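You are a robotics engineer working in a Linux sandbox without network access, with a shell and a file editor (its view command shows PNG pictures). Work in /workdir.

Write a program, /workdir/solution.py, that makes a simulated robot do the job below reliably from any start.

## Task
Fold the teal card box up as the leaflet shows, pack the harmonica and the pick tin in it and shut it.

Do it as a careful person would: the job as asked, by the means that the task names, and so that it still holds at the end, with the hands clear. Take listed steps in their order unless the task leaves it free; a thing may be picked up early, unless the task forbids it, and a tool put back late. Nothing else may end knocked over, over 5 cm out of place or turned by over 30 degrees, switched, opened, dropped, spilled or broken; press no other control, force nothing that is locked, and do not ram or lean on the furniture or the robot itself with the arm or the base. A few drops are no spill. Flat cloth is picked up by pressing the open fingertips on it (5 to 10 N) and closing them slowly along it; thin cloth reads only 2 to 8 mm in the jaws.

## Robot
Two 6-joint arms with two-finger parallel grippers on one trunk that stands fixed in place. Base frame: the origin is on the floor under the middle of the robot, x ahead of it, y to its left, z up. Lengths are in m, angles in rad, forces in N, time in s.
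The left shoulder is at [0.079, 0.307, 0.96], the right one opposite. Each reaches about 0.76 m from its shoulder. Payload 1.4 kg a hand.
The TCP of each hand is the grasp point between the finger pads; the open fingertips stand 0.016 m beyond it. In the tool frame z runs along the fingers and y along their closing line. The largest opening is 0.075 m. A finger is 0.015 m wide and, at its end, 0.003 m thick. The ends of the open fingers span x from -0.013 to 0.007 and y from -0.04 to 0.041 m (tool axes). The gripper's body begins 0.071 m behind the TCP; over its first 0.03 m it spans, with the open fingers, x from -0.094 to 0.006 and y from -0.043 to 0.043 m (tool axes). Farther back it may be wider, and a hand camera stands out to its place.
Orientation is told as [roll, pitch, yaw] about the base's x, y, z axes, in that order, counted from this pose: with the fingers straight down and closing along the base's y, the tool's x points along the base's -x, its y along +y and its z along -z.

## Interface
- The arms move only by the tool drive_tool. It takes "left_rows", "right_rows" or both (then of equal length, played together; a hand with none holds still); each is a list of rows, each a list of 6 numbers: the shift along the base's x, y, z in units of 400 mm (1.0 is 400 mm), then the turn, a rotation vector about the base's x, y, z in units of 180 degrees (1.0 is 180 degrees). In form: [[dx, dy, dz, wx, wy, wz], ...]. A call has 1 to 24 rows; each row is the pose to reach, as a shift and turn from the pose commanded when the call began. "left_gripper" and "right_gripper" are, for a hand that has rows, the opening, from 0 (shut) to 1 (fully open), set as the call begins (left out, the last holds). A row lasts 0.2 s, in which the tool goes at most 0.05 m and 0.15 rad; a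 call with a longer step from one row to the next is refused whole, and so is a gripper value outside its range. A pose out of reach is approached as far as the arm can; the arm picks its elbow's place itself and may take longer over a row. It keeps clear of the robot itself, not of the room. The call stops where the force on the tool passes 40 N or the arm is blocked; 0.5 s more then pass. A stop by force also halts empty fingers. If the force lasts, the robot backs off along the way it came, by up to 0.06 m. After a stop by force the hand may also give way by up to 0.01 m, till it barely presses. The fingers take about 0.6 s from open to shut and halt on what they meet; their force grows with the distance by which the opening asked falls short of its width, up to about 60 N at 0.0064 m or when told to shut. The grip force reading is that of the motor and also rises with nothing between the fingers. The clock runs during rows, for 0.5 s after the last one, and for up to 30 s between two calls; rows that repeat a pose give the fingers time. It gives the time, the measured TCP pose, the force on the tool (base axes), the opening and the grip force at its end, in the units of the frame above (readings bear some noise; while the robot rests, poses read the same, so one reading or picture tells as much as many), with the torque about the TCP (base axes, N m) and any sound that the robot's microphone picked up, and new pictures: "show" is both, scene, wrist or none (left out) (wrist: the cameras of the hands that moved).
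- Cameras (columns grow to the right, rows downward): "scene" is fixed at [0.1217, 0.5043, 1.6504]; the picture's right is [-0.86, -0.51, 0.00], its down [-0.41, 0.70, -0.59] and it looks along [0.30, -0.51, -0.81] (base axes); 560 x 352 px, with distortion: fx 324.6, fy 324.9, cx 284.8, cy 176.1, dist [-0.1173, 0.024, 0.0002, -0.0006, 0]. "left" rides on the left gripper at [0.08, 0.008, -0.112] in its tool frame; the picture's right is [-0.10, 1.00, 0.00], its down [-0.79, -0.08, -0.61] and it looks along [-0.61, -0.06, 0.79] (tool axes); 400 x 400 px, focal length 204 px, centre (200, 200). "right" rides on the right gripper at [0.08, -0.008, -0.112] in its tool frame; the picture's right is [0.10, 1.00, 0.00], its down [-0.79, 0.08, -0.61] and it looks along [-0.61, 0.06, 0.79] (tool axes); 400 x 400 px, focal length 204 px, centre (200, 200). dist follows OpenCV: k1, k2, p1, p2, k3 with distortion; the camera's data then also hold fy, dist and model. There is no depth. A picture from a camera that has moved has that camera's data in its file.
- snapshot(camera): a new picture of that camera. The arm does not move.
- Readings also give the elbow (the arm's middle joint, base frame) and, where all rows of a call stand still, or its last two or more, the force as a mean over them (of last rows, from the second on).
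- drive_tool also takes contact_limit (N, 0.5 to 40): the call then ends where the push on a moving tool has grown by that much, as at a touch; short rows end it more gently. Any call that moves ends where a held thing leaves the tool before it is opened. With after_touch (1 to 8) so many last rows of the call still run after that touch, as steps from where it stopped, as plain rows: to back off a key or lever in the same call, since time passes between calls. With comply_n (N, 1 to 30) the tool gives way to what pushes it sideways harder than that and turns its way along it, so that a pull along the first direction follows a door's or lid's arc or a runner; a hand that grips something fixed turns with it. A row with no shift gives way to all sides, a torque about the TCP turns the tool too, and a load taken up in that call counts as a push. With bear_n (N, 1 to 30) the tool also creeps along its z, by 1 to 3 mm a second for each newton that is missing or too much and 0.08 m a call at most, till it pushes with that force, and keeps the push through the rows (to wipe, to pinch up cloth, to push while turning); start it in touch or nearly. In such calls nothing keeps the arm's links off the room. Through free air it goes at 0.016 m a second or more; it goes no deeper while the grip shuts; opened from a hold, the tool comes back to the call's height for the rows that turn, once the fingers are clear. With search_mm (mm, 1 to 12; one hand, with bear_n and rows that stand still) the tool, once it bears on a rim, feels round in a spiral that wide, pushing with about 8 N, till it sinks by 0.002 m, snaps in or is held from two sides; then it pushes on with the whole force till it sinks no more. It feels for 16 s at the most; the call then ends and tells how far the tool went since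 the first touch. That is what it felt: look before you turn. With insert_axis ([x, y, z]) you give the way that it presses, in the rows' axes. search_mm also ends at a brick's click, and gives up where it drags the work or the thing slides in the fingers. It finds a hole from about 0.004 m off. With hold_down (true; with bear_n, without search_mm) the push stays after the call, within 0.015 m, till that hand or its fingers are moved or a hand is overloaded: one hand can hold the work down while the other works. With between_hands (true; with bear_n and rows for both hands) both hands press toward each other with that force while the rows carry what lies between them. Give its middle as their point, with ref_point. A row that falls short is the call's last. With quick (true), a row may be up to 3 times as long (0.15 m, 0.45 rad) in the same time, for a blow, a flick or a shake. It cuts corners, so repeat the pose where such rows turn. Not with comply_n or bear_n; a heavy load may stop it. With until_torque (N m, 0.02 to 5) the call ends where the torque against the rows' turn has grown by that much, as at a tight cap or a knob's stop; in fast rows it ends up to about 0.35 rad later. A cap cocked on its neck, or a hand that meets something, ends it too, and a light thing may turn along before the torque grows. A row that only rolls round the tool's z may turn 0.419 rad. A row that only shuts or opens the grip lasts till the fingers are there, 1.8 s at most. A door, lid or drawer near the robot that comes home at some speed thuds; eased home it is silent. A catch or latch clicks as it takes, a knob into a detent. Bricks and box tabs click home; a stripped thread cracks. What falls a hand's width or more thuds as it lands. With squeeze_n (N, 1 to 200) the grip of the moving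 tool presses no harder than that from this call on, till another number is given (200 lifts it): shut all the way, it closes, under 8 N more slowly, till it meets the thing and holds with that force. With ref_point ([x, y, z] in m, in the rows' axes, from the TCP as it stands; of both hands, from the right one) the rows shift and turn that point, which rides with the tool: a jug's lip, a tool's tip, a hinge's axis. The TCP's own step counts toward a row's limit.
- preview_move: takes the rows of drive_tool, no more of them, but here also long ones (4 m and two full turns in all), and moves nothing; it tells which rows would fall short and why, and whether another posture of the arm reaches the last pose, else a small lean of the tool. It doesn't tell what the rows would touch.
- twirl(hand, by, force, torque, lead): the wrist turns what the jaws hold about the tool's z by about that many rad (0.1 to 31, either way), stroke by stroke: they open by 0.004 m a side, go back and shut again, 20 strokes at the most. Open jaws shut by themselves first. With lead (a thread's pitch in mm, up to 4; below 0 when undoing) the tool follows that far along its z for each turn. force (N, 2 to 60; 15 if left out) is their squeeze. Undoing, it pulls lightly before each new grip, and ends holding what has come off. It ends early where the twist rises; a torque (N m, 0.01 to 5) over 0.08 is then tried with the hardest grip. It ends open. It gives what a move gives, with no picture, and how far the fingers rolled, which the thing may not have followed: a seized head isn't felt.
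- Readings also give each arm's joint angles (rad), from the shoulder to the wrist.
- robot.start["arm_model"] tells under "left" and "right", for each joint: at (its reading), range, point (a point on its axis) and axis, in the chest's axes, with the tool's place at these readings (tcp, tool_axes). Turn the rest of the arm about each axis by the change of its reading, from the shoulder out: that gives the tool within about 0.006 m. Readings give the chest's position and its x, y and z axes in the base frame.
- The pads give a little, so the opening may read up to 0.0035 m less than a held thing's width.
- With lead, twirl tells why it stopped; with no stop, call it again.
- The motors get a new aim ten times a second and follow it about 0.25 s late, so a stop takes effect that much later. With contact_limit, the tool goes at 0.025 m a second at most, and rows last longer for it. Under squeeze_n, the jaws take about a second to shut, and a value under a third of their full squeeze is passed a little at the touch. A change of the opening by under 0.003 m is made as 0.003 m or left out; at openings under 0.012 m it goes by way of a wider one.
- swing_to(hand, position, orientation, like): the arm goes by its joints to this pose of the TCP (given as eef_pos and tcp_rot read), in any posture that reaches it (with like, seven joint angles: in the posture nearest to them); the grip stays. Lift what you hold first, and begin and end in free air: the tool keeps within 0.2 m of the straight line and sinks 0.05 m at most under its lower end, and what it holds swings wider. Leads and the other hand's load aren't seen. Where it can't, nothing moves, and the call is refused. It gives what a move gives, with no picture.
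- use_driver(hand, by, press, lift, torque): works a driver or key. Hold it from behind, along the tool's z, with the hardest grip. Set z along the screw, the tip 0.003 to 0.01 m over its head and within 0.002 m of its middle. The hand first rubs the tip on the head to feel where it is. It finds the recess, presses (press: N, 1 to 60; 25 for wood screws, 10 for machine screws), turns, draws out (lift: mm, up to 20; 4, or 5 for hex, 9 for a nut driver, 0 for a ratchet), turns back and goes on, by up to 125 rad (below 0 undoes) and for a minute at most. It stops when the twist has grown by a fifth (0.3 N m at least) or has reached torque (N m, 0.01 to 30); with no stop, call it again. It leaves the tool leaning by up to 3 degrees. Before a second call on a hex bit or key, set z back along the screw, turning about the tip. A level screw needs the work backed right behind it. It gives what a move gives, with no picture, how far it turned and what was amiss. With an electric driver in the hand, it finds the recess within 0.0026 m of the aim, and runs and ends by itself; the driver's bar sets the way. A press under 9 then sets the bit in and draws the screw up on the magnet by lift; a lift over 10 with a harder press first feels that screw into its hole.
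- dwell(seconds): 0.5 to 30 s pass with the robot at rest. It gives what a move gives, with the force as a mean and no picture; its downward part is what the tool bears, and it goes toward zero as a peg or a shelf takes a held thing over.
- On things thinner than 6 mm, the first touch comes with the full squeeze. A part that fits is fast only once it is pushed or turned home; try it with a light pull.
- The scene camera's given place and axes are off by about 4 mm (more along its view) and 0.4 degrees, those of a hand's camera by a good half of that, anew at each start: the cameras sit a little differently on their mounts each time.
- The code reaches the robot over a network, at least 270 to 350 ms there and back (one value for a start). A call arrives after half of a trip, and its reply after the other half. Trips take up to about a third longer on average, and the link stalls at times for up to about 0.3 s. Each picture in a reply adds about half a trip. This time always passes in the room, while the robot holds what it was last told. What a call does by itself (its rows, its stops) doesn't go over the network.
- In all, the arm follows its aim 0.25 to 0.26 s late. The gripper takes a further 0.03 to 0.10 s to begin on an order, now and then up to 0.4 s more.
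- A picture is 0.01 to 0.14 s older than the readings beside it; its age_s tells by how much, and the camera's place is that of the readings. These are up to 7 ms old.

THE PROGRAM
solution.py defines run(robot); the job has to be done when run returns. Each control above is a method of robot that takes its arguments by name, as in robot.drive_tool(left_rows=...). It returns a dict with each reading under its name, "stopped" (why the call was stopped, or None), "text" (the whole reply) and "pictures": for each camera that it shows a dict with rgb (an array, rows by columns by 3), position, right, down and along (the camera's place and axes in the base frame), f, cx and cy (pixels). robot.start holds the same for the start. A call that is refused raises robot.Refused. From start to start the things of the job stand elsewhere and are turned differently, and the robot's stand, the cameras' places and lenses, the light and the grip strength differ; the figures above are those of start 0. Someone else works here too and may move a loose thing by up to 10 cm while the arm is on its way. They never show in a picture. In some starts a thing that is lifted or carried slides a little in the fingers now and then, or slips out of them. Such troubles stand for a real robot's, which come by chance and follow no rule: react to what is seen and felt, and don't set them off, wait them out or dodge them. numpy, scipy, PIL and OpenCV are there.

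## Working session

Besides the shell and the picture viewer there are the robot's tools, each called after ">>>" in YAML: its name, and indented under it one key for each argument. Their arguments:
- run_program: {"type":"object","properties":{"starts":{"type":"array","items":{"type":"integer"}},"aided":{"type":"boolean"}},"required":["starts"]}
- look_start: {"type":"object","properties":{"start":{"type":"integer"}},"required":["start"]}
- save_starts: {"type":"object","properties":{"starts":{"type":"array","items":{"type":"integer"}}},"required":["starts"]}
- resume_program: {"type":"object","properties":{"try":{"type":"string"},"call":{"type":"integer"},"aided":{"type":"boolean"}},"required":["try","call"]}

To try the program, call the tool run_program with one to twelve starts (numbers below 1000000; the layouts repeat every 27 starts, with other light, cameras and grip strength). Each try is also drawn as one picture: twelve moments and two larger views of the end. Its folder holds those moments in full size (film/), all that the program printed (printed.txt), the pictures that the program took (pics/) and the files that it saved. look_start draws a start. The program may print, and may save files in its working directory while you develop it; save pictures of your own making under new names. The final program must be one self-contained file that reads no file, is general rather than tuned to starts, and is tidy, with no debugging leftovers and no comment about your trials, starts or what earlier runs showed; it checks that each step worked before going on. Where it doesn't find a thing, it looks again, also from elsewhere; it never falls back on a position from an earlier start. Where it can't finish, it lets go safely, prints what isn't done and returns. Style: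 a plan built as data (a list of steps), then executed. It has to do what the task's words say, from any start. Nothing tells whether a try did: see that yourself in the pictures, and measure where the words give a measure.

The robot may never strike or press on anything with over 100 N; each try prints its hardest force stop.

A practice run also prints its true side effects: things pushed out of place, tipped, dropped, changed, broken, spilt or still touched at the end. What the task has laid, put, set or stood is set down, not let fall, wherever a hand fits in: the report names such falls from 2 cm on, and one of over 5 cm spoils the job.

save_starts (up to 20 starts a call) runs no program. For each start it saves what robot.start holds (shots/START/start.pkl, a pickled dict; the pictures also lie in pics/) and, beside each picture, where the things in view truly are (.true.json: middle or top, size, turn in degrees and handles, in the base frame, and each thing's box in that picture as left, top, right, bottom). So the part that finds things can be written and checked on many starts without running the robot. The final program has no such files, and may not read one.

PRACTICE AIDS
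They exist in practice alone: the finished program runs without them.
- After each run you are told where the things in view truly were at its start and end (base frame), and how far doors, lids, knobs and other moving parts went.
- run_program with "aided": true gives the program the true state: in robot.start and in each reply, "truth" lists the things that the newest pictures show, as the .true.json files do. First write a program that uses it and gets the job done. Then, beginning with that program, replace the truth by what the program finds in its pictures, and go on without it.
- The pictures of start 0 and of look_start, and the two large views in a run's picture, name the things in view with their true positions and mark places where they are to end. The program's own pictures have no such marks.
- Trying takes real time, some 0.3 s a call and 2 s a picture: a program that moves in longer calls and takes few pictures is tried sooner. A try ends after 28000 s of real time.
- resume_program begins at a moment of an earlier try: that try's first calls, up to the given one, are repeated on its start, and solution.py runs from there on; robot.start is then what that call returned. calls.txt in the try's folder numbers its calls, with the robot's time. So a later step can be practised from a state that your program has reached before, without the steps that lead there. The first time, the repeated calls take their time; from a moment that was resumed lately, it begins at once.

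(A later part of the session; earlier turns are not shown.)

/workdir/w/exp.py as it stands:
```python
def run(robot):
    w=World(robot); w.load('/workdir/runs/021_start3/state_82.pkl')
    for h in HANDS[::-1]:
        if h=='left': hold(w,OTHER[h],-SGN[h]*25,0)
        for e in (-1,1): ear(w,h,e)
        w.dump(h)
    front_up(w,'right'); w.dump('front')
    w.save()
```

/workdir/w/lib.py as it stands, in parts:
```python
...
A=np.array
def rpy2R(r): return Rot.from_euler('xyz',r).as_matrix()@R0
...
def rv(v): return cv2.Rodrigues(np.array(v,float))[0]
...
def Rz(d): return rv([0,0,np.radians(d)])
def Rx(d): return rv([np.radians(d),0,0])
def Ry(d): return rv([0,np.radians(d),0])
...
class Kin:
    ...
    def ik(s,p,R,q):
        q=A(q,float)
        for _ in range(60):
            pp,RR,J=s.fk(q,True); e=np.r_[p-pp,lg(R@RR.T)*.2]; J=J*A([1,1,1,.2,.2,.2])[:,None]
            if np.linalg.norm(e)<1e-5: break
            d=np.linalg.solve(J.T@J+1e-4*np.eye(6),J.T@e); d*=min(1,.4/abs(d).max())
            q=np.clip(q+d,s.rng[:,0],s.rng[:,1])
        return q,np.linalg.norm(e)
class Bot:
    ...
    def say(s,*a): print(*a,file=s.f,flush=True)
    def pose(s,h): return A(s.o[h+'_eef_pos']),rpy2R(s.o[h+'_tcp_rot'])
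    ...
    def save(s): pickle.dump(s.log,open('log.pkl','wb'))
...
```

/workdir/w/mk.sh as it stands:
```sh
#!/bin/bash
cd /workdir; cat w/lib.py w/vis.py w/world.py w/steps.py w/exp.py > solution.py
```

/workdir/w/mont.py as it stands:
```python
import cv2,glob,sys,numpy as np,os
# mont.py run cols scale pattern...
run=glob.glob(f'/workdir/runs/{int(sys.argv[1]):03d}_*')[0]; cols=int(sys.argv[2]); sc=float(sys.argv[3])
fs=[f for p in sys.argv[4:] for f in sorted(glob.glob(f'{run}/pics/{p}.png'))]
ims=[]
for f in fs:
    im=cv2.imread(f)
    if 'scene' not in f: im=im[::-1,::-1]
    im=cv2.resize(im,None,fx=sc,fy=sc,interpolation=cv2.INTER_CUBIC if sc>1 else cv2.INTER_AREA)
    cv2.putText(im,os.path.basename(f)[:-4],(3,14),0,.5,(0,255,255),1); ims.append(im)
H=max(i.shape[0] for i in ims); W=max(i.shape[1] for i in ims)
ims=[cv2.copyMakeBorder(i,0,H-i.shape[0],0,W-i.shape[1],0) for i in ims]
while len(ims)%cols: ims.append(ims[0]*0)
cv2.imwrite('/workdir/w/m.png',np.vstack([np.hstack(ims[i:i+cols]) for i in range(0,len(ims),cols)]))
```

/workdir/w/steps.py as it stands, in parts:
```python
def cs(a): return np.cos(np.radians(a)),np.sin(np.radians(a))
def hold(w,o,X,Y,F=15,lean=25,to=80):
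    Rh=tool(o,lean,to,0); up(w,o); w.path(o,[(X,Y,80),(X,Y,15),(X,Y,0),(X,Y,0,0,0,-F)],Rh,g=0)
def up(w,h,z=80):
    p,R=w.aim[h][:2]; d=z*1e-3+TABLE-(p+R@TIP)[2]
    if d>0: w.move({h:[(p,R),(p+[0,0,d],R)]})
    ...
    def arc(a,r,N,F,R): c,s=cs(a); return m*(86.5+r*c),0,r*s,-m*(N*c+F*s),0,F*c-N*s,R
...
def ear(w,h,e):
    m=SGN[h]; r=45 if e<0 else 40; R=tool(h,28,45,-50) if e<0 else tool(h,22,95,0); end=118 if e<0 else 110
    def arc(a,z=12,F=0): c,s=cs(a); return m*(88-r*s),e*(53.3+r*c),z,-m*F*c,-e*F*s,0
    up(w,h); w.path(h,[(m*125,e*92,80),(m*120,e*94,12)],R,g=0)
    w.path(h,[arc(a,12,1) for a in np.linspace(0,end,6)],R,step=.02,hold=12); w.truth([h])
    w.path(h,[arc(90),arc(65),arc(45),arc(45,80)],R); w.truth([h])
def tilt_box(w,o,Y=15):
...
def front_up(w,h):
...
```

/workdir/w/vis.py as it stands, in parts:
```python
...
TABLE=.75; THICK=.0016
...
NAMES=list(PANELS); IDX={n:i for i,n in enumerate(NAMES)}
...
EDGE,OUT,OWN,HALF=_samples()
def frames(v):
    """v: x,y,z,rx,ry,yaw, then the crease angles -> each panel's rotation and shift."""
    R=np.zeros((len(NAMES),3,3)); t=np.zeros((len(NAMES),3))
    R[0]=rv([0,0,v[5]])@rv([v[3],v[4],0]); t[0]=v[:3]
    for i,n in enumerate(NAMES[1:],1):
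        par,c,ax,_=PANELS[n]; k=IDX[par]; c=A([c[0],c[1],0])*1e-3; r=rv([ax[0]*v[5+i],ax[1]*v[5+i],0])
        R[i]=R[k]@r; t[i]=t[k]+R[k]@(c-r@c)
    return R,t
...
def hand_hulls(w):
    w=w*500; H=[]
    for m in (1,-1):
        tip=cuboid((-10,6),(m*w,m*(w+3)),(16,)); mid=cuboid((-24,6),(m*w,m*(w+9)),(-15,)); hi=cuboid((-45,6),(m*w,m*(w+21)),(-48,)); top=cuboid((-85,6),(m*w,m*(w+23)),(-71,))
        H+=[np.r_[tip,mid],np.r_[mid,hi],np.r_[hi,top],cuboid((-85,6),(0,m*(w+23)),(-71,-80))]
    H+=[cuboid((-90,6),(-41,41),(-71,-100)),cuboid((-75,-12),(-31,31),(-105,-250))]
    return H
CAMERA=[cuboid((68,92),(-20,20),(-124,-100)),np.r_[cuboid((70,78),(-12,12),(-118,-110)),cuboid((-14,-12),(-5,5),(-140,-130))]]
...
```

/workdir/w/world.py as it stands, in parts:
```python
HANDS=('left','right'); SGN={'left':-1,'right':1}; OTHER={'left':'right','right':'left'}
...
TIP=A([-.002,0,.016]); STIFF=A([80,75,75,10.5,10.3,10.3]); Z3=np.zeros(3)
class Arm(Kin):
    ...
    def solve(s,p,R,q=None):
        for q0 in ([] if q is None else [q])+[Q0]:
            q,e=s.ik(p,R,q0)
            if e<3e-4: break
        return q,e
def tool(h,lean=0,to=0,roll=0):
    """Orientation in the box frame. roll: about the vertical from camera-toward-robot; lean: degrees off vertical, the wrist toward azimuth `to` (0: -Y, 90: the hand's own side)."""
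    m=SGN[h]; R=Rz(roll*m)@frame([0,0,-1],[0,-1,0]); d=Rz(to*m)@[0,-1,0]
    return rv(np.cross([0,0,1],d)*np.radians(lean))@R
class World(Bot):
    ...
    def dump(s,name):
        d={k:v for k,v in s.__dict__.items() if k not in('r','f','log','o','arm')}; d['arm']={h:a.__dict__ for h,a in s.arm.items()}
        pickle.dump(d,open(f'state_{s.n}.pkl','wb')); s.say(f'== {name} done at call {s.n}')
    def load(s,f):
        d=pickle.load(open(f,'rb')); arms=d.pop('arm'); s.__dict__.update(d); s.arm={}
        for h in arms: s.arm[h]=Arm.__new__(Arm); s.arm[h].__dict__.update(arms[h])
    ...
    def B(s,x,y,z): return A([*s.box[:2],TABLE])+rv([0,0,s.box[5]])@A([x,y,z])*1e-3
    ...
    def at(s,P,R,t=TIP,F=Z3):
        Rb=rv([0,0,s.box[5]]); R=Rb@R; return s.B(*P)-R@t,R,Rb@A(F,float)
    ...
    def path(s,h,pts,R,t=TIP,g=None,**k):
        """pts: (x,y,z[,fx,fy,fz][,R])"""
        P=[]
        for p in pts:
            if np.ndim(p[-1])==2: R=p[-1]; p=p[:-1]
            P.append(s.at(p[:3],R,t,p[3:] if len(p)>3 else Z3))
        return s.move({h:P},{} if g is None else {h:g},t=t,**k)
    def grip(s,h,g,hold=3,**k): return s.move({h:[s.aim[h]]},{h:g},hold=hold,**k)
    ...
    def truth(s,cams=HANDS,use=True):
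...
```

View /workdir/start0/pics/000_scene.png

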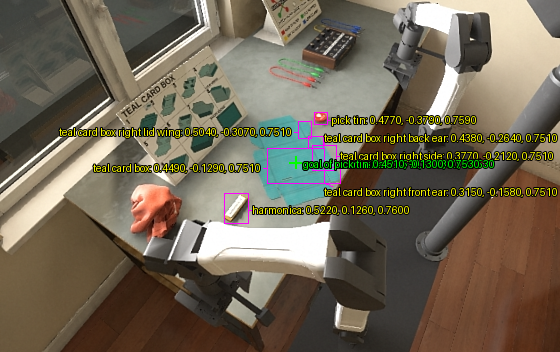

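```bash
cd /workdir; python3 - <<'E'
s=open('w/steps.py').read()
s=s.replace("R=tool(h,28,45,-50) if e<0 else tool(h,22,95,0)","R=tool(h,28,45,-50) if e<0 else tool(h,26,80,0)")
s=s.replace("(m*125,e*92,80),(m*120","(m*125,e*92,70),(m*120").replace("arc(45),arc(45,80)]","arc(45),arc(45,70)]")
open('w/steps.py','w').write(s)
open('w/exp.py','w').write('''def run(robot):
    w=World(robot); w.load('/workdir/runs/024_start3/state_93.pkl')
    h='left'; hold(w,OTHER[h],-SGN[h]*25,0)
    for e in (-1,1): ear(w,h,e)
    w.dump(h)
    front_up(w,'right'); w.dump('front')
    w.save()
''')
E
w/mk.sh
```

```text
(no output)
```

>>> resume_program:
  try: "024_start3"
  call: 93
  aided: true

```text
start 3: the program ran to its end; ended at 196 s after 36 calls; force stops 0; side effects: gift box is still touched; picture: runs/025_start3/film.png
truly, at the start (base frame, m): teal card box middle [0.485, -0.059, 0.751], turned -90.0 degrees; harmonica middle [0.492, 0.273, 0.76], turned 141.0 degrees; teal card box inside top [0.487, -0.059, 0.753], turned -90.0 degrees; pick tin middle [0.522, -0.254, 0.759], turned -83.0 degrees; teal card box right front ear middle [0.402, -0.168, 0.751], turned to -0.0 degrees (shut 90.0, open 0.0); red plug middle [0.612, -0.483, 0.757], turned 90.0 degrees; red plug middle [0.612, -0.441, 0.757], turned 90.0 degrees; green plug middle [0.612, -0.524, 0.757], turned 90.0 degrees; green plug middle [0.612, -0.566, 0.757], turned 90.0 degrees
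truly, at the end (base frame, m): teal card box middle [0.419, 0.004, 0.751], turned -95.0 degrees; harmonica middle [0.492, 0.273, 0.76], turned 141.0 degrees; teal card box inside top [0.42, 0.004, 0.753], turned -95.0 degrees; pick tin middle [0.522, -0.254, 0.759], turned -83.0 degrees; teal card box right front ear middle [0.346, -0.061, 0.783], turned to 62.8 degrees (shut 90.0, open 0.0); teal card box front wall middle [0.338, 0.011, 0.752], turned to 0.2 degrees (shut 90.0, open 0.0); teal card box left front ear middle [0.358, 0.078, 0.782], turned to 64.6 degrees (shut 90.0, open 0.0); teal card box left side middle [0.426, 0.097, 0.774], turned to 72.4 degrees (shut 90.0, open 0.0); teal card box wall top middle [0.312, 0.013, 0.752], turned to 0.4 degrees (shut 90.0, open 0.0); teal card box inner wall middle [0.285, 0.015, 0.752], turned to 0.3 degrees (shut 90.0, open 0.0); teal card box back wall middle [0.499, -0.002, 0.751], turned to 0.1 degrees (shut 90.0, open 0.0); teal card box right side middle [0.411, -0.091, 0.774], turned to 68.5 degrees (shut 90.0, open 0.0); teal card box left back ear middle [0.49, 0.07, 0.781], turned to 61.1 degrees (shut 90.0, open 0.0); teal card box right back ear middle [0.472, -0.072, 0.783], turned to 76.0 degrees (shut 90.0, open 0.0); teal card box lid middle [0.573, -0.008, 0.752], turned to 0.2 degrees (shut 90.0, open 0.0); teal card box left lid wing middle [0.584, 0.09, 0.752], turned to 1.3 degrees (shut 90.0, open 0.0)
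truly, parts that move: teal card box right front ear turns from 90 (shut) to 0 (open) degrees: -0 at the start, -0 to 113.1 on the way, 62.8 at the end; teal card box right side turns from 90 (shut) to 0 (open) degrees: 73.1 at the start, 68.1 to 89.5 on the way, 68.5 at the end; teal card box left side turns from 90 (shut) to 0 (open) degrees: 71.7 at the start, 40.9 to 89.4 on the way, 72.4 at the end; teal card box front wall turns from 90 (shut) to 0 (open) degrees: 0.1 at the start, 0 to 1.3 on the way, 0.2 at the end; teal card box back wall turns from 90 (shut) to 0 (open) degrees: 0.2 at the start, -0.2 to 2.5 on the way, 0.1 at the end; teal card box right back ear turns from 90 (shut) to 0 (open) degrees: 0.4 at the start, 0.3 to 137.6 on the way, 76 at the end; teal card box wall top turns from 90 (shut) to 0 (open) degrees: -0 at the start, -0 to 0.9 on the way, 0.4 at the end; teal card box left front ear turns from 90 (shut) to 0 (open) degrees: 0.1 at the start, 0.1 to 115.3 on the way, 64.6 at the end
```

```bash
cd /workdir; w/L
```

```text
/workdir/runs/025_start3
#94 r 27,-2,-2 e -32,30,48 F 0,-3,17 w0.0 
#95 l -11,-3,77 e -1,-1,-3 F -2,-0,-2 w0.0 
#96 l -120,-92,16 e -1,2,4 F -1,-2,4 w0.0 
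#97 l -43,-54,15 e 6,-27,2 F -1,-7,5 w0.0 
   T lfe=115 rs=69 rfe=63 rbe=76 ls=89 ([0.423, -0.014, 0.751], -93.0, 0)
#99 l -57,-88,66 e -1,-2,-4 F 1,2,-3 w0.0 
   T lfe=65 rs=69 rfe=63 rbe=76 ls=72 ([0.423, -0.014, 0.751], -93.0, 0)
#101 l -57,-88,77 e -1,-3,-3 F -1,-1,-2 w0.0 
#102 l -119,94,17 e 1,0,5 F -2,-9,2 w0.0 
#103 l -55,56,12 e -2,23,2 F -0,5,-0 w0.0 
   T lbe=110 rs=68 ls=82 rfe=63 rbe=76 ([0.421, -0.013, 0.751], -91.0, 0)
#105 l -60,79,63 e 0,-2,-7 F -1,-4,-3 w0.0 
   T lbe=61 rs=68 rfe=63 rbe=76 ls=71 ([0.421, -0.013, 0.751], -91.0, 0)
== left done at call 106
#107 r 28,-5,76 e 3,-2,-4 F 0,-3,-3 w0.0 
#108 r 119,-129,90 e 0,-1,1 F -1,5,-2 w22.0 
#109 l -61,80,74 e -1,-2,-6 F 2,5,-2 w0.0 
#110 l -90,15,19 e 2,-0,4 F -1,-3,2 w30.0 
#111 l -90,14,18 e 2,-1,3 F 1,-1,1 w2.1 
#112 l -99,15,47 e 0,-0,2 F -1,3,-3 w2.1 
   T ls=41 lbe=61 lfe=65 rfe=63 rs=68 rbe=76 ([0.42, -0.017, 0.788], -91.0, 1)
#115 r 67,-127,11 e 11,1,-5 F 7,1,1 w21.7 
#116 l -106,18,18 e -13,2,-1 F -2,7,0 w2.1 
#117 l -98,15,19 e -4,0,1 F -0,-0,0 w30.1 
#118 l -115,11,81 e 1,-4,-4 F -0,-4,-2 w30.1 
   T rfe=63 ls=72 lbe=61 lfe=65 rs=68 llw=1 rbe=76 ([0.419, 0.004, 0.752], -95.0, 0)
#121 l -4,-19,-2 e 38,37,55 F 2,2,16 w0.0 
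   T rfe=63 lfe=65 ls=72 rs=68 lbe=61 rbe=76 llw=1 ([0.419, 0.004, 0.751], -95.0, 0)
#124 r 53,-54,84 e -0,-1,3 F -0,-1,0 w22.0 
   T rfe=63 lfe=65 ls=72 rs=68 lbe=61 rbe=76 llw=1 ([0.419, 0.004, 0.751], -95.0, 0)
#127 r 57,-122,51 e 1,-1,-1 F -1,2,-1 w22.0 
   T rfe=63 lfe=65 ls=72 rs=68 lbe=61 rbe=76 llw=1 ([0.419, 0.004, 0.751], -95.0, 0)
== front done at call 129
```

```bash
cd /workdir; ls runs/025_start3/pics; python3 w/mont.py 25 4 0.9 '*'
```

```text
120_right.json
120_right.png
127_left.json
127_left.png
129_left.json
129_left.png
134_left.json
134_left.png
136_left.json
136_left.png
144_left.json
144_left.png
145_right.json
145_right.png
151_left.json
151_left.png
152_right.json
152_right.png
155_left.json
155_left.png
156_right.json
156_right.png
158_left.json
158_left.png
159_right.json
159_right.png
161_left.json
161_left.png
162_right.json
162_right.png
```

View /workdir/runs/025_start3/film.png

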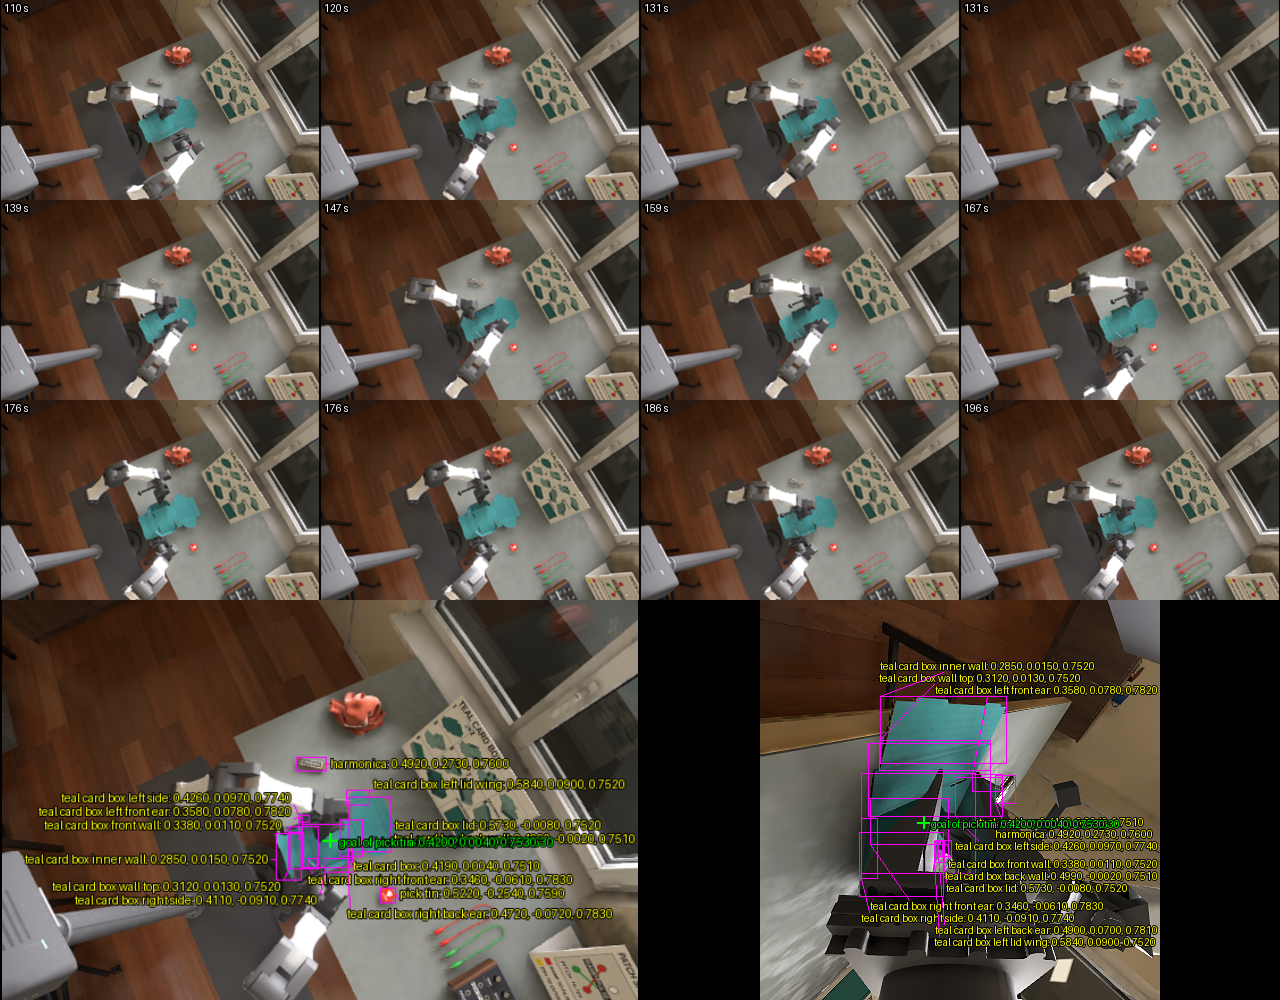

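```bash
cd /workdir; cat > w/dev.py <<'E'
from scipy.spatial import ConvexHull
_HC={}
def hand_geo(w):
    k=round(w*1e3)
    if k not in _HC:
        H=hand_hulls(k*1e-3)+CAMERA; P=[]; E=[]
        for h in H:
            c=ConvexHull(h); E.append(c.equations)
            for tri in c.simplices:
                for a,b in ((0,1),(1,2),(0,2)): P.append(np.linspace(h[tri[a]],h[tri[b]],7))
        _HC[k]=(np.unique(np.round(np.concatenate(P),4),axis=0),E)
    return _HC[k]
def hull_dist(P,pose,w):
    L=(P-pose[0])@pose[1]; D=A([(L@e[:,:3].T+e[:,3]).max(1) for e in hand_geo(w)[1]]); i,j=np.unravel_index(D.argmin(),D.shape); return D[i,j],L[j],j
def clearance(a,wa,b,wb):
    d1,l1,_=hull_dist(hand_geo(wa)[0]@a[1].T+a[0],b,wb); d2,l2,_=hull_dist(hand_geo(wb)[0]@b[1].T+b[0],a,wa); return min(d1,d2),(l1 if d1<d2 else l2)
_move=World.move
def move(s,paths,grip={},**k):
    W={h:(grip[h]*.075 if h in grip else s.o[h+'_width']) for h in HANDS}; n=max(map(len,paths.values())); worst=(1,None); low=(1,None)
    for i in range(n):
        P={h:(paths[h][min(i,len(paths[h])-1)] if h in paths else s.aim[h]) for h in HANDS}
        c=clearance(P['left'],W['left'],P['right'],W['right']); worst=min(worst,(c[0],i,np.round(c[1]*1e3)),key=lambda v:v[0])
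        for h in paths:
            G=hand_geo(W[h])[0]; G=G[G[:,2]<0]; low=min(low,((G@P[h][1].T+P[h][0])[:,2].min()-TABLE,h,i),key=lambda v:v[0])
    if worst[0]<.01: s.say(f'  !! hands {worst[0]*1e3:.0f}',*worst[1:])
    if low[0]<.004: s.say(f'  !! table {low[0]*1e3:.0f}',*low[1:])
    return _move(s,paths,grip,**k)
World.move=move
E
cat > w/mk.sh <<'E'
#!/bin/bash
cd /workdir; cat w/lib.py w/vis.py w/world.py w/dev.py w/steps.py w/exp.py > solution.py
E
cat > w/ik.py <<'E'
import sys; sys.path.insert(0,'/workdir'); 
exec(''.join(open(f'/workdir/w/{n}.py').read() for n in ('lib','vis','world','dev','steps')))
st=pickle.load(open('/workdir/shots/3/start.pkl','rb'))
ARM={h:Arm(st['arm_model'][h],A(st['chest position'])) for h in HANDS}
def chk(h,P,R,bx=.39,t=TIP,yaw=-90):
    Rb=Rz(yaw); R=Rb@R; p=A([bx,0,TABLE])+Rb@A(P)*1e-3-R@t; q,e=ARM[h].solve(p,R); r=ARM[h].rng
    return f"e={e*1e3:.1f} q={np.round(q,2)} margin={np.minimum(q-r[:,0],r[:,1]-q).min():.2f} cam={np.round(p+R@[.08,0,-.112],2)} wrist={np.round(p+R@[-.044,0,-.24],2)}"
E
python3 - <<'E'
exec(open('/workdir/w/ik.py').read())
print(ARM['right'].rng.T)
for l in (-40,-30,-20,0,30,45):
    print(l,chk('right',(92,-10,15),Rx(l)@Ry(20)@tool('right')))
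E
```

```text
[[-2.5831 -1.5359  0.0349 -1.5359  0.0349 -2.0595]
 [ 3.0194  2.0595  3.0543  1.5359  3.1067  2.0595]]
-40 e=36.9 q=[0.31 1.44 0.62 1.54 1.04 0.27] margin=0.00 cam=[ 0.39 -0.14  0.91] wrist=[ 0.57 -0.18  0.92]
-30 e=0.0 q=[0.32 1.17 1.06 1.31 1.08 0.31] margin=0.23 cam=[ 0.37 -0.14  0.91] wrist=[ 0.54 -0.18  0.95]
-20 e=0.0 q=[0.34 0.98 1.35 1.03 1.13 0.35] margin=0.51 cam=[ 0.34 -0.14  0.91] wrist=[ 0.5  -0.18  0.98]
0 e=0.0 q=[0.38 0.67 1.82 0.52 1.25 0.4 ] margin=1.02 cam=[ 0.3  -0.14  0.89] wrist=[ 0.42 -0.18  1.01]
30 e=0.0 q=[ 0.49  0.4   2.38 -0.26  1.49  0.42] margin=0.67 cam=[ 0.25 -0.14  0.83] wrist=[ 0.3  -0.18  0.99]
45 e=0.0 q=[ 0.57  0.42  2.6  -0.72  1.64  0.39] margin=0.45 cam=[ 0.24 -0.14  0.79] wrist=[ 0.24 -0.18  0.96]
```

```bash
cd /workdir; cat >> w/steps.py <<'E'
def ang(w,n): return np.degrees(w.box[5+IDX[n]])
def both_sides(w,Y=0,lean=-20):
    def on(h,r):
        a=ang(w,h[0]+'s'); c,s=cs(a); return w.at((SGN[h]*(86.5+r*c),Y,r*s),Ry(SGN[h]*(90-a))@Rx(lean)@tool(h))
    for h in HANDS: up(w,h)
    w.move({h:[on(h,85),on(h,14)] for h in HANDS},{h:.4 for h in HANDS})
    w.move({h:[w.aim[h]] for h in HANDS},{h:0 for h in HANDS},hold=4)
    G=dict(w.aim)
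    def pitched(h,a,Yc,dz):
        c=w.B(0,Yc,0); r=rv(rv([0,0,w.box[5]])[:,0]*np.radians(a)); return r@(G[h][0]-c)+c+[0,0,dz*1e-3],r@G[h][1]
    def release():
        w.move({h:[w.aim[h]] for h in HANDS},{h:.4 for h in HANDS},hold=3); w.move({h:[on(h,85)] for h in HANDS})
    return pitched,release
def pitch_front(w):
    pitched,release=both_sides(w)
    for seq in ((5,15,25),(35,45,55)):
        w.move({h:[pitched(h,a,-56.5,5) for a in seq] for h in HANDS},hold=3); w.truth(use=False)
    w.move({h:[pitched(h,a,-56.5,dz) for a,dz in ((35,5),(15,5),(0,4),(0,0))] for h in HANDS}); release(); w.truth()
def roll_front(w,h='right'):
    o=OTHER[h]; m=SGN[h]; X=m*12; R=Rx(12)@tool(h,28,90,90); g=.7; t=A([-.002,-m*g*.0375,.016])
    print('far finger',R@t)
    w.path(h,[(m*60,-150,110)],R,t,g=g); hold(w,o,-m*12,15,18,40,100)
    def arc(a,r,F,dz=0): c,s=cs(a); return X,-56.5-r*c,r*s+dz,0,F*s,F*c
    w.path(h,[(X,-178,70),(X,-172,12)],R,t)
    w.path(h,[arc(a,r,F) for a,r,F in ((12,98,2),(30,88,3),(50,84,3),(70,84,3),(88,86,3))],R,t,step=.02,hold=3); w.truth()
    w.dump('up')
    def over(a,r,F): c,s=cs(a); return X,-54-r*c,48+r*s,0,F*s,F*c
    for seq in (((105,40,5),(120,38,6)),((140,36,7),(160,34,7)),((180,32,7),)):
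        w.path(h,[over(*v) for v in seq],R,t,step=.015,hold=3); w.truth()
E
cat > w/exp.py <<'E'
def run(robot):
    w=World(robot); w.load('/workdir/runs/025_start3/state_106.pkl')
    pitch_front(w); w.dump('pitch')
    w.save()
E
w/mk.sh; python3 - <<'E'
exec(open('/workdir/w/ik.py').read())
h='right';R=Rx(12)@tool(h,28,90,90);t=A([-.002,-.026,.016]);print(R@t,R)
for P in ((12,-178,70),(12,-172,12),(12,-56,86),(12,-20,48)): print(chk(h,P,R,.42,t))
E
```

```text
[-0.0093  0.0282 -0.0075] [[ 0.8829 -0.     -0.4695]
 [ 0.0976 -0.9781  0.1836]
 [-0.4592 -0.2079 -0.8637]]
e=0.0 q=[ 1.11  0.08  2.46  0.08  1.53 -0.5 ] margin=0.60 cam=[ 0.2  -0.14  0.89] wrist=[ 0.17 -0.1   1.05]
e=0.0 q=[ 1.09  0.31  2.52 -0.21  1.52 -0.52] margin=0.54 cam=[ 0.21 -0.14  0.83] wrist=[ 0.17 -0.1   1.  ]
e=0.0 q=[ 0.78  0.29  2.11  0.25  1.37 -0.79] margin=0.94 cam=[ 0.32 -0.14  0.9 ] wrist=[ 0.29 -0.1   1.07]
e=0.0 q=[ 0.71  0.46  2.04  0.16  1.33 -0.85] margin=1.01 cam=[ 0.36 -0.14  0.87] wrist=[ 0.32 -0.1   1.03]
```

>>> resume_program:
  try: "025_start3"
  call: 106
  aided: true

```text
start 3: the program ran to its end; ended at 184 s after 15 calls; force stops 0; side effects: none; picture: runs/026_start3/film.png
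truly, at the start (base frame, m): teal card box middle [0.485, -0.059, 0.751], turned -90.0 degrees; harmonica middle [0.492, 0.273, 0.76], turned 141.0 degrees; teal card box inside top [0.487, -0.059, 0.753], turned -90.0 degrees; pick tin middle [0.522, -0.254, 0.759], turned -83.0 degrees; teal card box right front ear middle [0.402, -0.168, 0.751], turned to -0.0 degrees (shut 90.0, open 0.0); red plug middle [0.612, -0.483, 0.757], turned 90.0 degrees; red plug middle [0.612, -0.441, 0.757], turned 90.0 degrees; green plug middle [0.612, -0.524, 0.757], turned 90.0 degrees; green plug middle [0.612, -0.566, 0.757], turned 90.0 degrees
truly, at the end (base frame, m): teal card box middle [0.423, -0.014, 0.751], turned -91.0 degrees; harmonica middle [0.492, 0.273, 0.76], turned 141.0 degrees; teal card box inside top [0.425, -0.014, 0.753], turned -91.0 degrees; pick tin middle [0.522, -0.254, 0.759], turned -83.0 degrees; teal card box right side middle [0.422, -0.108, 0.774], turned to 69.5 degrees (shut 90.0, open 0.0); teal card box left side middle [0.425, 0.08, 0.774], turned to 72.2 degrees (shut 90.0, open 0.0); teal card box right back ear middle [0.483, -0.086, 0.782], turned to 72.0 degrees (shut 90.0, open 0.0); teal card box right front ear middle [0.355, -0.083, 0.783], turned to 62.7 degrees (shut 90.0, open 0.0); teal card box left back ear middle [0.497, 0.061, 0.779], turned to 43.8 degrees (shut 90.0, open 0.0); teal card box left front ear middle [0.359, 0.056, 0.782], turned to 64.6 degrees (shut 90.0, open 0.0); teal card box front wall middle [0.345, -0.012, 0.761], turned to 23.4 degrees (shut 90.0, open 0.0); teal card box back wall middle [0.504, -0.015, 0.751], turned to 0.0 degrees (shut 90.0, open 0.0); teal card box wall top middle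 [0.32, -0.012, 0.772], turned to 1.3 degrees (shut 90.0, open 0.0); teal card box left lid wing middle [0.583, 0.083, 0.752], turned to 0.0 degrees (shut 90.0, open 0.0); teal card box right lid wing middle [0.579, -0.115, 0.752], turned to 0.1 degrees (shut 90.0, open 0.0); teal card box inner wall middle [0.297, -0.011, 0.783], turned to 1.4 degrees (shut 90.0, open 0.0)
truly, parts that move: teal card box right front ear turns from 90 (shut) to 0 (open) degrees: -0 at the start, -0 to 70.2 on the way, 62.7 at the end; teal card box right back ear turns from 90 (shut) to 0 (open) degrees: 77.1 at the start, 72 to 77.1 on the way, 72 at the end; teal card box left side turns from 90 (shut) to 0 (open) degrees: 71.7 at the start, 71 to 89.4 on the way, 72.2 at the end; teal card box front wall turns from 90 (shut) to 0 (open) degrees: 0.1 at the start, -0 to 49.4 on the way, 23.4 at the end; teal card box back wall turns from 90 (shut) to 0 (open) degrees: 0.2 at the start, -0.3 to 0.4 on the way, 0 at the end; teal card box right side turns from 90 (shut) to 0 (open) degrees: 68.1 at the start, 68.1 to 69.5 on the way, 69.5 at the end; teal card box wall top turns from 90 (shut) to 0 (open) degrees: -0 at the start, -0 to 4 on the way, 1.3 at the end; teal card box left front ear turns from 90 (shut) to 0 (open) degrees: 0.1 at the start, 0.1 to 115.3 on the way, 64.6 at the end
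```

```bash
cd /workdir; w/L
```

```text
/workdir/runs/026_start3
#107 l -61,80,74 e -2,-1,-6 F -1,-1,-2 w0.0 
#108 r 26,-7,80 e 1,-3,-0 F -0,-1,-4 w0.0 
#109 l -92,1,16 e -1,1,3 F -2,-7,1 w30.0 r 95,-2,15 e 3,-2,2 F 2,-7,1 w30.0 
#110 l -92,0,16 e -0,0,3 F -1,-2,1 w2.1 r 94,-1,17 e 2,-1,4 F 1,-2,1 w2.1 
#111 l -92,-13,42 e -1,-2,1 F -0,2,2 w2.1 r 93,-15,42 e 1,-4,1 F -1,2,1 w2.1 
   T rs=69 ls=71 rbe=72 lbe=26 rfe=63 lfe=65 fw=17 wt=4 iw=2 ([0.413, -0.014, 0.779], -91.0, 23)
#114 l -92,-37,59 e -1,-2,0 F -0,1,1 w2.1 r 93,-38,56 e 1,-3,-2 F -1,1,0 w2.1 
   T rs=69 ls=71 rbe=72 lbe=26 rfe=70 lfe=72 fw=49 wt=2 iw=1 ([0.396, -0.014, 0.799], -92.0, 52)
#117 l -92,2,16 e -1,2,3 F -4,-12,1 w2.1 r 95,1,17 e 3,1,4 F 3,-10,3 w2.1 
#118 l -93,2,15 e -2,2,2 F -0,-3,0 w30.1 r 94,0,16 e 2,0,3 F 0,-2,1 w30.1 
#119 l -113,-1,77 e 2,-0,-3 F 3,10,-1 w30.1 r 117,-1,75 e -1,-1,-4 F -1,7,-1 w30.1 
   T rs=70 ls=72 rbe=72 rfe=63 lbe=44 lfe=65 fw=23 wt=1 iw=1 ([0.423, -0.014, 0.751], -91.0, 0)
== pitch done at call 121
```

```bash
cd /workdir; sed -i 's/def both_sides(w,Y=0,lean=-20)/def both_sides(w,Y=-8,lean=-8)/; s/R=Rx(12)@tool(h,28,90,90); g=.7; t=A(\[-.002,-m\*g\*.0375,.016\])/R=Rx(6)@tool(h,28,90,90); g=.7; t=A([-.002,-m*g*.0375,.016])/' w/steps.py
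cat > w/exp.py <<'E'
def run(robot):
    w=World(robot); w.load('/workdir/runs/026_start3/state_121.pkl')
    roll_front(w); w.dump('over')
    w.save()
E
w/mk.sh
```

```text
(no output)
```

>>> resume_program:
  try: "026_start3"
  call: 121
  aided: true

```text
start 3: the program crashed; ended at 193 s after 3 calls; force stops 0; side effects: gift box is still touched; gift box left back ear is still touched; picture: runs/027_start3/film.png
truly, at the start (base frame, m): teal card box middle [0.485, -0.059, 0.751], turned -90.0 degrees; harmonica middle [0.492, 0.273, 0.76], turned 141.0 degrees; teal card box inside top [0.487, -0.059, 0.753], turned -90.0 degrees; pick tin middle [0.522, -0.254, 0.759], turned -83.0 degrees; teal card box right front ear middle [0.402, -0.168, 0.751], turned to -0.0 degrees (shut 90.0, open 0.0); red plug middle [0.612, -0.483, 0.757], turned 90.0 degrees; red plug middle [0.612, -0.441, 0.757], turned 90.0 degrees; green plug middle [0.612, -0.524, 0.757], turned 90.0 degrees; green plug middle [0.612, -0.566, 0.757], turned 90.0 degrees
truly, at the end (base frame, m): teal card box middle [0.422, -0.012, 0.752], turned -91.0 degrees; harmonica middle [0.492, 0.273, 0.76], turned 141.0 degrees; teal card box inside top [0.423, -0.012, 0.753], turned -91.0 degrees; pick tin middle [0.522, -0.254, 0.759], turned -83.0 degrees; teal card box back wall middle [0.502, -0.013, 0.752], turned to 1.0 degrees (shut 90.0, open 0.0); teal card box left back ear middle [0.5, 0.065, 0.776], turned to 23.5 degrees (shut 90.0, open 0.0); teal card box left side middle [0.423, 0.076, 0.775], turned to 84.5 degrees (shut 90.0, open 0.0); teal card box inner wall middle [0.291, -0.011, 0.775], turned to 1.2 degrees (shut 90.0, open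 0.0); teal card box right back ear middle [0.482, -0.084, 0.782], turned to 72.0 degrees (shut 90.0, open 0.0); teal card box left front ear middle [0.356, 0.051, 0.778], turned to 63.5 degrees (shut 90.0, open 0.0); teal card box front wall middle [0.342, -0.011, 0.759], turned to 15.9 degrees (shut 90.0, open 0.0); teal card box wall top middle [0.317, -0.011, 0.767], turned to 1.1 degrees (shut 90.0, open 0.0); teal card box right side middle [0.421, -0.107, 0.774], turned to 69.5 degrees (shut 90.0, open 0.0); teal card box lid middle [0.577, -0.014, 0.752], turned to -0.1 degrees (shut 90.0, open 0.0); teal card box right front ear middle [0.354, -0.082, 0.784], turned to 62.6 degrees (shut 90.0, open 0.0); teal card box left lid wing middle [0.581, 0.085, 0.752], turned to 0.0 degrees (shut 90.0, open 0.0)
truly, parts that move: teal card box right front ear turns from 90 (shut) to 0 (open) degrees: -0 at the start, -0 to 70.2 on the way, 62.6 at the end; teal card box left back ear turns from 90 (shut) to 0 (open) degrees: 61.4 at the start, 23.5 to 61.4 on the way, 23.5 at the end; teal card box right side turns from 90 (shut) to 0 (open) degrees: 68.4 at the start, 68.4 to 69.5 on the way, 69.5 at the end; teal card box right back ear turns from 90 (shut) to 0 (open) degrees: 76.3 at the start, 72 to 76.3 on the way, 72 at the end; teal card box front wall turns from 90 (shut) to 0 (open) degrees: 0.1 at the start, -0 to 49.4 on the way, 15.9 at the end; teal card box back wall turns from 90 (shut) to 0 (open) degrees: 0.1 at the start, -0.3 to 1 on the way, 1 at the end; teal card box left side turns from 90 (shut) to 0 (open) degrees: 71.1 at the start, 71 to 84.5 on the way, 84.5 at the end; teal card box wall top turns from 90 (shut) to 0 (open) degrees: -0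 at the start, -0 to 4 on the way, 1.1 at the end
far finger [-0.0093  0.0275 -0.0104]
Traceback (most recent call last):
  File "solution.py", line 516, in run
    roll_front(w); w.dump('over')
    ~~~~~~~~~~^^^
  File "solution.py", line 508, in roll_front
    w.path(h,[(X,-178,70),(X,-172,12)],R,t)
    ~~~~~~^^^^^^^^^^^^^^^^^^^^^^^^^^^^^^^^^
  File "solution.py", line 357, in path
    return s.move({h:P},{} if g is None else {h:g},t=t,**k)
           ~~~~~~^^^^^^^^^^^^^^^^^^^^^^^^^^^^^^^^^^^^^^^^^^
  File "solution.py", line 433, in move
    return _move(s,paths,grip,**k)
  File "solution.py", line 350, in move
    return s.rows({h:s.toread(h,v+[v[-1]]*hold) for h,v in out.items()},grip,**k)
           ~~~~~~^^^^^^^^^^^^^^^^^^^^^^^^^^^^^^^^^^^^^^^^^^^^^^^^^^^^^^^^^^^^^^^^
  File "solution.py", line 83, in rows
    s.save(); raise RuntimeError('stopped')
              ^^^^^^^^^^^^^^^^^^^^^^^^^^^^^
RuntimeError: stopped
```

```bash
cd /workdir; w/L
```

```text
/workdir/runs/027_start3
#122 r 60,-176,107 e 0,0,-0 F -1,3,0 w52.1 
#123 l -16,27,-4 e 41,37,76 F 1,-1,19 w0.0 
#124 r 13,-204,61 e 2,-6,52 F 0,-1,1 w52.1  right hand out of reach, approached as far as the arm can: row 4 (row 4: the arm would meet the robot's body; short by 0.023 m and 0.0 rad)
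           ~~~~~~^^^^^^^^^^^^^^^^^^^^^^^^^^^^^^^^^^^^^^^^^^
  File "solution.py", line 433, in move
    return _move(s,paths,grip,**k)
  File "solution.py", line 350, in move
    return s.rows({h:s.toread(h,v+[v[-1]]*hold) for h,v in out.items()},grip,**k)
           ~~~~~~^^^^^^^^^^^^^^^^^^^^^^^^^^^^^^^^^^^^^^^^^^^^^^^^^^^^^^^^^^^^^^^^
  File "solution.py", line 83, in rows
    s.save(); raise RuntimeError('stopped')
```

```bash
cd /workdir; python3 - <<'E'
s=open('w/dev.py').read()
s=s.replace("""    if worst[0]<.01""","""    Rf,tf=frames(s.box); E=np.einsum('nij,nj->ni',Rf[OWN],EDGE)+tf[OWN]; k_=np.flatnonzero(E[:,2]>TABLE+.01)
    for h,v in paths.items():
        hits={}
        for i,P in enumerate(v):
            for n in set(OWN[k_]):
                d,l,j=hull_dist(E[k_][OWN[k_]==n],P,W[h])
                if d<.004 and l[2]<-.008 and d<hits.get(NAMES[n],(1,))[0]: hits[NAMES[n]]=(d,i,np.round(l*1e3).astype(int).tolist())
            c,wr=P[0]+P[1]@[.08,0,-.112],P[0]+P[1]@[-.044,0,-.24]
            if c[0]<.19 or wr[0]<.2: s.say('  !! body',h,i,np.round(c,2),np.round(wr,2))
        if hits: s.say('  !! near',h[0],*[f'{n}:{d*1e3:.0f}@{i}{l}'.replace(' ','') for n,(d,i,l) in hits.items()])
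    if worst[0]<.01""")
open('w/dev.py','w').write(s)
s=open('w/steps.py').read()
s=s.replace("def hold(w,o,X,Y,F=15,lean=25,to=80):\n    Rh=tool(o,lean,to,0)","def hold(w,o,X,Y,F=15,lean=25,to=80,roll=0):\n    Rh=tool(o,lean,to,roll)")
s=s[:s.index('def roll_front')]+'''def roll_front(w,h='right'):
    o=OTHER[h]; m=SGN[h]; X=m*12; R=tool(h,32,85,90); t=TIP
    w.path(h,[(m*60,-150,90)],R,t,g=0); hold(w,o,-m*12,15,18,22,100,58)
    def arc(a,r,F,dz=0): c,s=cs(a); return X,-56.5-r*c,r*s+dz,0,F*s,F*c
    w.path(h,[(X,-168,70),(X,-166,16)],R,t)
    w.path(h,[arc(a,r,F) for a,r,F in ((14,98,2),(30,92,3),(50,86,3),(70,86,3),(86,88,3))],R,t,step=.02,hold=3); w.truth()
    w.dump('up')
    def over(a,r,F): c,s=cs(a); return X,-54-r*c,48+r*s,0,F*s,F*c
    for seq in (((105,40,5),(120,38,6)),((140,36,7),(160,34,7)),((180,32,7),)):
        w.path(h,[over(*v) for v in seq],R,t,step=.015,hold=3); w.truth()
'''
open('w/steps.py','w').write(s)
E
w/mk.sh
```

```text
(no output)
```

>>> resume_program:
  try: "026_start3"
  call: 121
  aided: true

```text
start 3: the program crashed; ended at 200 s after 7 calls; force stops 0; side effects: gift box is still touched; gift box inner is still touched; picture: runs/028_start3/film.png
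truly, at the start (base frame, m): teal card box middle [0.485, -0.059, 0.751], turned -90.0 degrees; harmonica middle [0.492, 0.273, 0.76], turned 141.0 degrees; teal card box inside top [0.487, -0.059, 0.753], turned -90.0 degrees; pick tin middle [0.522, -0.254, 0.759], turned -83.0 degrees; teal card box right front ear middle [0.402, -0.168, 0.751], turned to -0.0 degrees (shut 90.0, open 0.0); red plug middle [0.612, -0.483, 0.757], turned 90.0 degrees; red plug middle [0.612, -0.441, 0.757], turned 90.0 degrees; green plug middle [0.612, -0.524, 0.757], turned 90.0 degrees; green plug middle [0.612, -0.566, 0.757], turned 90.0 degrees
truly, at the end (base frame, m): teal card box middle [0.423, -0.013, 0.751], turned -91.0 degrees; harmonica middle [0.492, 0.273, 0.76], turned 141.0 degrees; teal card box inside top [0.425, -0.014, 0.753], turned -91.0 degrees; pick tin middle [0.522, -0.254, 0.759], turned -83.0 degrees; teal card box inner wall middle [0.382, -0.013, 0.826], turned to 6.9 degrees (shut 90.0, open 0.0); teal card box wall top middle [0.373, -0.013, 0.802], turned to 8.3 degrees (shut 90.0, open 0.0); teal card box back wall middle [0.504, -0.015, 0.751], turned to 0.1 degrees (shut 90.0, open 0.0); teal card box front wall middle [0.369, -0.013, 0.775], turned to 96.4 degrees (shut 90.0, open 0.0); teal card box left side middle [0.425, 0.084, 0.773], turned to 63.3 degrees (shut 90.0, open 0.0); teal card box left front ear middle [0.378, 0.059, 0.785], turned to 103.8 degrees (shut 90.0, open 0.0); teal card box left back ear middle [0.497, 0.066, 0.781], turned to 43.9 degrees (shut 90.0, open 0.0); teal card box right front ear middle [0.376, -0.085, 0.785], turned to 103.4 degrees (shut 90.0, open 0.0); teal card box right back ear middle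 [0.483, -0.09, 0.784], turned to 72.0 degrees (shut 90.0, open 0.0); teal card box right side middle [0.422, -0.111, 0.772], turned to 62.5 degrees (shut 90.0, open 0.0); teal card box lid middle [0.579, -0.016, 0.752], turned to 0.0 degrees (shut 90.0, open 0.0); teal card box left lid wing middle [0.583, 0.083, 0.752], turned to 0.0 degrees (shut 90.0, open 0.0)
truly, parts that move: teal card box right front ear turns from 90 (shut) to 0 (open) degrees: -0 at the start, -0 to 103.4 on the way, 103.4 at the end; teal card box right side turns from 90 (shut) to 0 (open) degrees: 69.5 at the start, 62.1 to 69.5 on the way, 62.5 at the end; teal card box left side turns from 90 (shut) to 0 (open) degrees: 72.2 at the start, 63 to 72.2 on the way, 63.3 at the end; teal card box right back ear turns from 90 (shut) to 0 (open) degrees: 72 at the start, 72 to 72 on the way, 72 at the end; teal card box left back ear turns from 90 (shut) to 0 (open) degrees: 43.8 at the start, 43.8 to 43.9 on the way, 43.9 at the end; teal card box left front ear turns from 90 (shut) to 0 (open) degrees: 64.6 at the start, 64.6 to 103.8 on the way, 103.8 at the end; teal card box front wall turns from 90 (shut) to 0 (open) degrees: 23.4 at the start, 23.4 to 96.4 on the way, 96.4 at the end; teal card box back wall turns from 90 (shut) to 0 (open) degrees: 0 at the start, 0 to 0.1 on the way, 0.1 at the end
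Traceback (most recent call last):
  File "solution.py", line 525, in run
    roll_front(w); w.dump('over')
    ~~~~~~~~~~^^^
  File "solution.py", line 522, in roll_front
    w.path(h,[over(*v) for v in seq],R,t,step=.015,hold=3); w.truth()
    ~~~~~~^^^^^^^^^^^^^^^^^^^^^^^^^^^^^^^^^^^^^^^^^^^^^^^^
  File "solution.py", line 357, in path
    return s.move({h:P},{} if g is None else {h:g},t=t,**k)
           ~~~~~~^^^^^^^^^^^^^^^^^^^^^^^^^^^^^^^^^^^^^^^^^^
  File "solution.py", line 443, in move
    return _move(s,paths,grip,**k)
  File "solution.py", line 350, in move
    return s.rows({h:s.toread(h,v+[v[-1]]*hold) for h,v in out.items()},grip,**k)
           ~~~~~~^^^^^^^^^^^^^^^^^^^^^^^^^^^^^^^^^^^^^^^^^^^^^^^^^^^^^^^^^^^^^^^^
  File "solution.py", line 83, in rows
    s.save(); raise RuntimeError('stopped')
              ^^^^^^^^^^^^^^^^^^^^^^^^^^^^^
RuntimeError: stopped
```

```bash
cd /workdir; w/L
```

```text
/workdir/runs/028_start3
#122 r 61,-148,90 e 1,2,-0 F -3,2,-0 w0.0 
#123 l -16,14,-1 e 32,29,62 F 1,0,19 w0.0 
#124 r 12,-167,17 e -0,-1,1 F -0,-0,3 w0.0 
  !! near r iw:-0@0[4,-7,-8]
#125 r 10,-52,92 e 2,-12,-5 F 0,-2,-1 w0.0 
   T iw=5 wt=6 fw=88 ls=63 lbe=44 rfe=89 lfe=89 rbe=72 rs=62 ([0.423, -0.013, 0.751], -91.0, 0)
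== up done at call 127
#128 r 13,-35,92 e -3,-31,8 F -3,3,1 w0.0  right hand out of reach, approached as far as the arm can: row 2 (row 2: the arm would meet the other arm; short by 0.009 m and 0.017 rad)
           ~~~~~~^^^^^^^^^^^^^^^^^^^^^^^^^^^^^^^^^^^^^^^^^^
  File "solution.py", line 443, in move
    return _move(s,paths,grip,**k)
  File "solution.py", line 350, in move
    return s.rows({h:s.toread(h,v+[v[-1]]*hold) for h,v in out.items()},grip,**k)
           ~~~~~~^^^^^^^^^^^^^^^^^^^^^^^^^^^^^^^^^^^^^^^^^^^^^^^^^^^^^^^^^^^^^^^^
  File "solution.py", line 83, in rows
    s.save(); raise RuntimeError('stopped')
```

```bash
cd /workdir; python3 - <<'E'
exec(open('/workdir/w/ik.py').read())
L=pickle.load(open('runs/028_start3/log.pkl','rb'))
for what,o,cmd in L:
    if what=='snap': continue
    ps={h:(A(o[h+'_eef_pos']),rpy2R(o[h+'_tcp_rot'])) for h in HANDS}
    print(what,'cmd-cmd',clearance(cmd['left'],0,cmd['right'],0),'meas-cmd',clearance(ps['left'],0,cmd['right'],0),'meas-meas',clearance(ps['left'],0,ps['right'],0))
print(L[-1][1]['text'])
E
python3 w/mont.py 28 2 1.2 '*'; ls runs/028_start3/film
```

```text
drive right cmd-cmd (np.float64(0.12926600100853458), array([-0.1819, -0.1703,  0.057 ])) meas-cmd (np.float64(0.13051461120042657), array([-0.1788, -0.1707,  0.0595])) meas-meas (np.float64(0.12812982683388627), array([-0.1839, -0.1691,  0.057 ]))
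drive left cmd-cmd (np.float64(0.10938931020940243), array([-0.1426, -0.1504,  0.0331])) meas-cmd (np.float64(0.11124250652157466), array([-0.0716, -0.1522,  0.0357])) meas-meas (np.float64(0.11038807743015705), array([-0.0733, -0.1514,  0.0349]))
drive right cmd-cmd (np.float64(0.09224742994872542), array([-0.0794, -0.1332,  0.0195])) meas-cmd (np.float64(0.0864805525334347), array([-0.1661, -0.1275,  0.0136])) meas-meas (np.float64(0.08773081037070543), array([-0.1652, -0.1287,  0.0153]))
drive right cmd-cmd (np.float64(0.03607107021465775), array([ 0.0086, -0.0356,  0.0521])) meas-cmd (np.float64(0.02887772452241158), array([-0.0267, -0.0213,  0.0449])) meas-meas (np.float64(0.03457102137968975), array([-0.0309, -0.0346,  0.0416]))
drive right cmd-cmd (np.float64(0.013663674629954471), array([-0.0761, -0.0547, -0.1125])) meas-cmd (np.float64(0.0063648141374154435), array([-0.0356, -0.0474, -0.0683])) meas-meas (np.float64(0.02564414429780156), array([-0.0242, -0.0262,  0.0311]))
time: 199.5
left_eef_pos: [0.4398, 0.0037, 0.7681]
left_tcp_rot: [-0.241, -0.286, -1.005]
left_wrist_force: [0.1, -0.5, 19.3]
left_torque: [-0.02, 0.13, 0.09]
left_width: 0.0
left_gripper_force: 41.4
left_joint angles: [0.585, 1.023, 0.0, 1.148, 0.808, 1.234, -0.429]
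left_elbow: [0.2649, 0.1651, 1.0969]
right_eef_pos: [0.3852, -0.0341, 0.8571]
right_tcp_rot: [-0.108, -0.569, 1.595]
right_wrist_force: [2.8, 3.0, 1.0]
right_torque: [-0.01, 0.13, 0.11]
right_width: 0.0
right_gripper_force: 42.1
right_joint angles: [0.606, 0.391, 0.0, 1.899, 0.421, 1.171, -0.869]
right_elbow: [0.1589, -0.2312, 1.204]
right hand out of reach, approached as far as the arm can: row 2 (row 2: the arm would meet the other arm; short by 0.009 m and 0.017 rad)
right joints allow a turn about the tool's z of: [0.0, -1.047]
chest position: [-0.0003, 0.0001, 0.9601]
chest axes: [[1.0, 0.0, 0.0003], [0.0, 1.0, 0.0], [-0.0003, 0.0, 1.0]]
00_184s.png
01_184s.png
02_184s.png
03_194s.png
04_194s.png
05_194s.png
06_194s.png
07_194s.png
08_194s.png
09_200s.png
10_200s.png
11_200s.png
```

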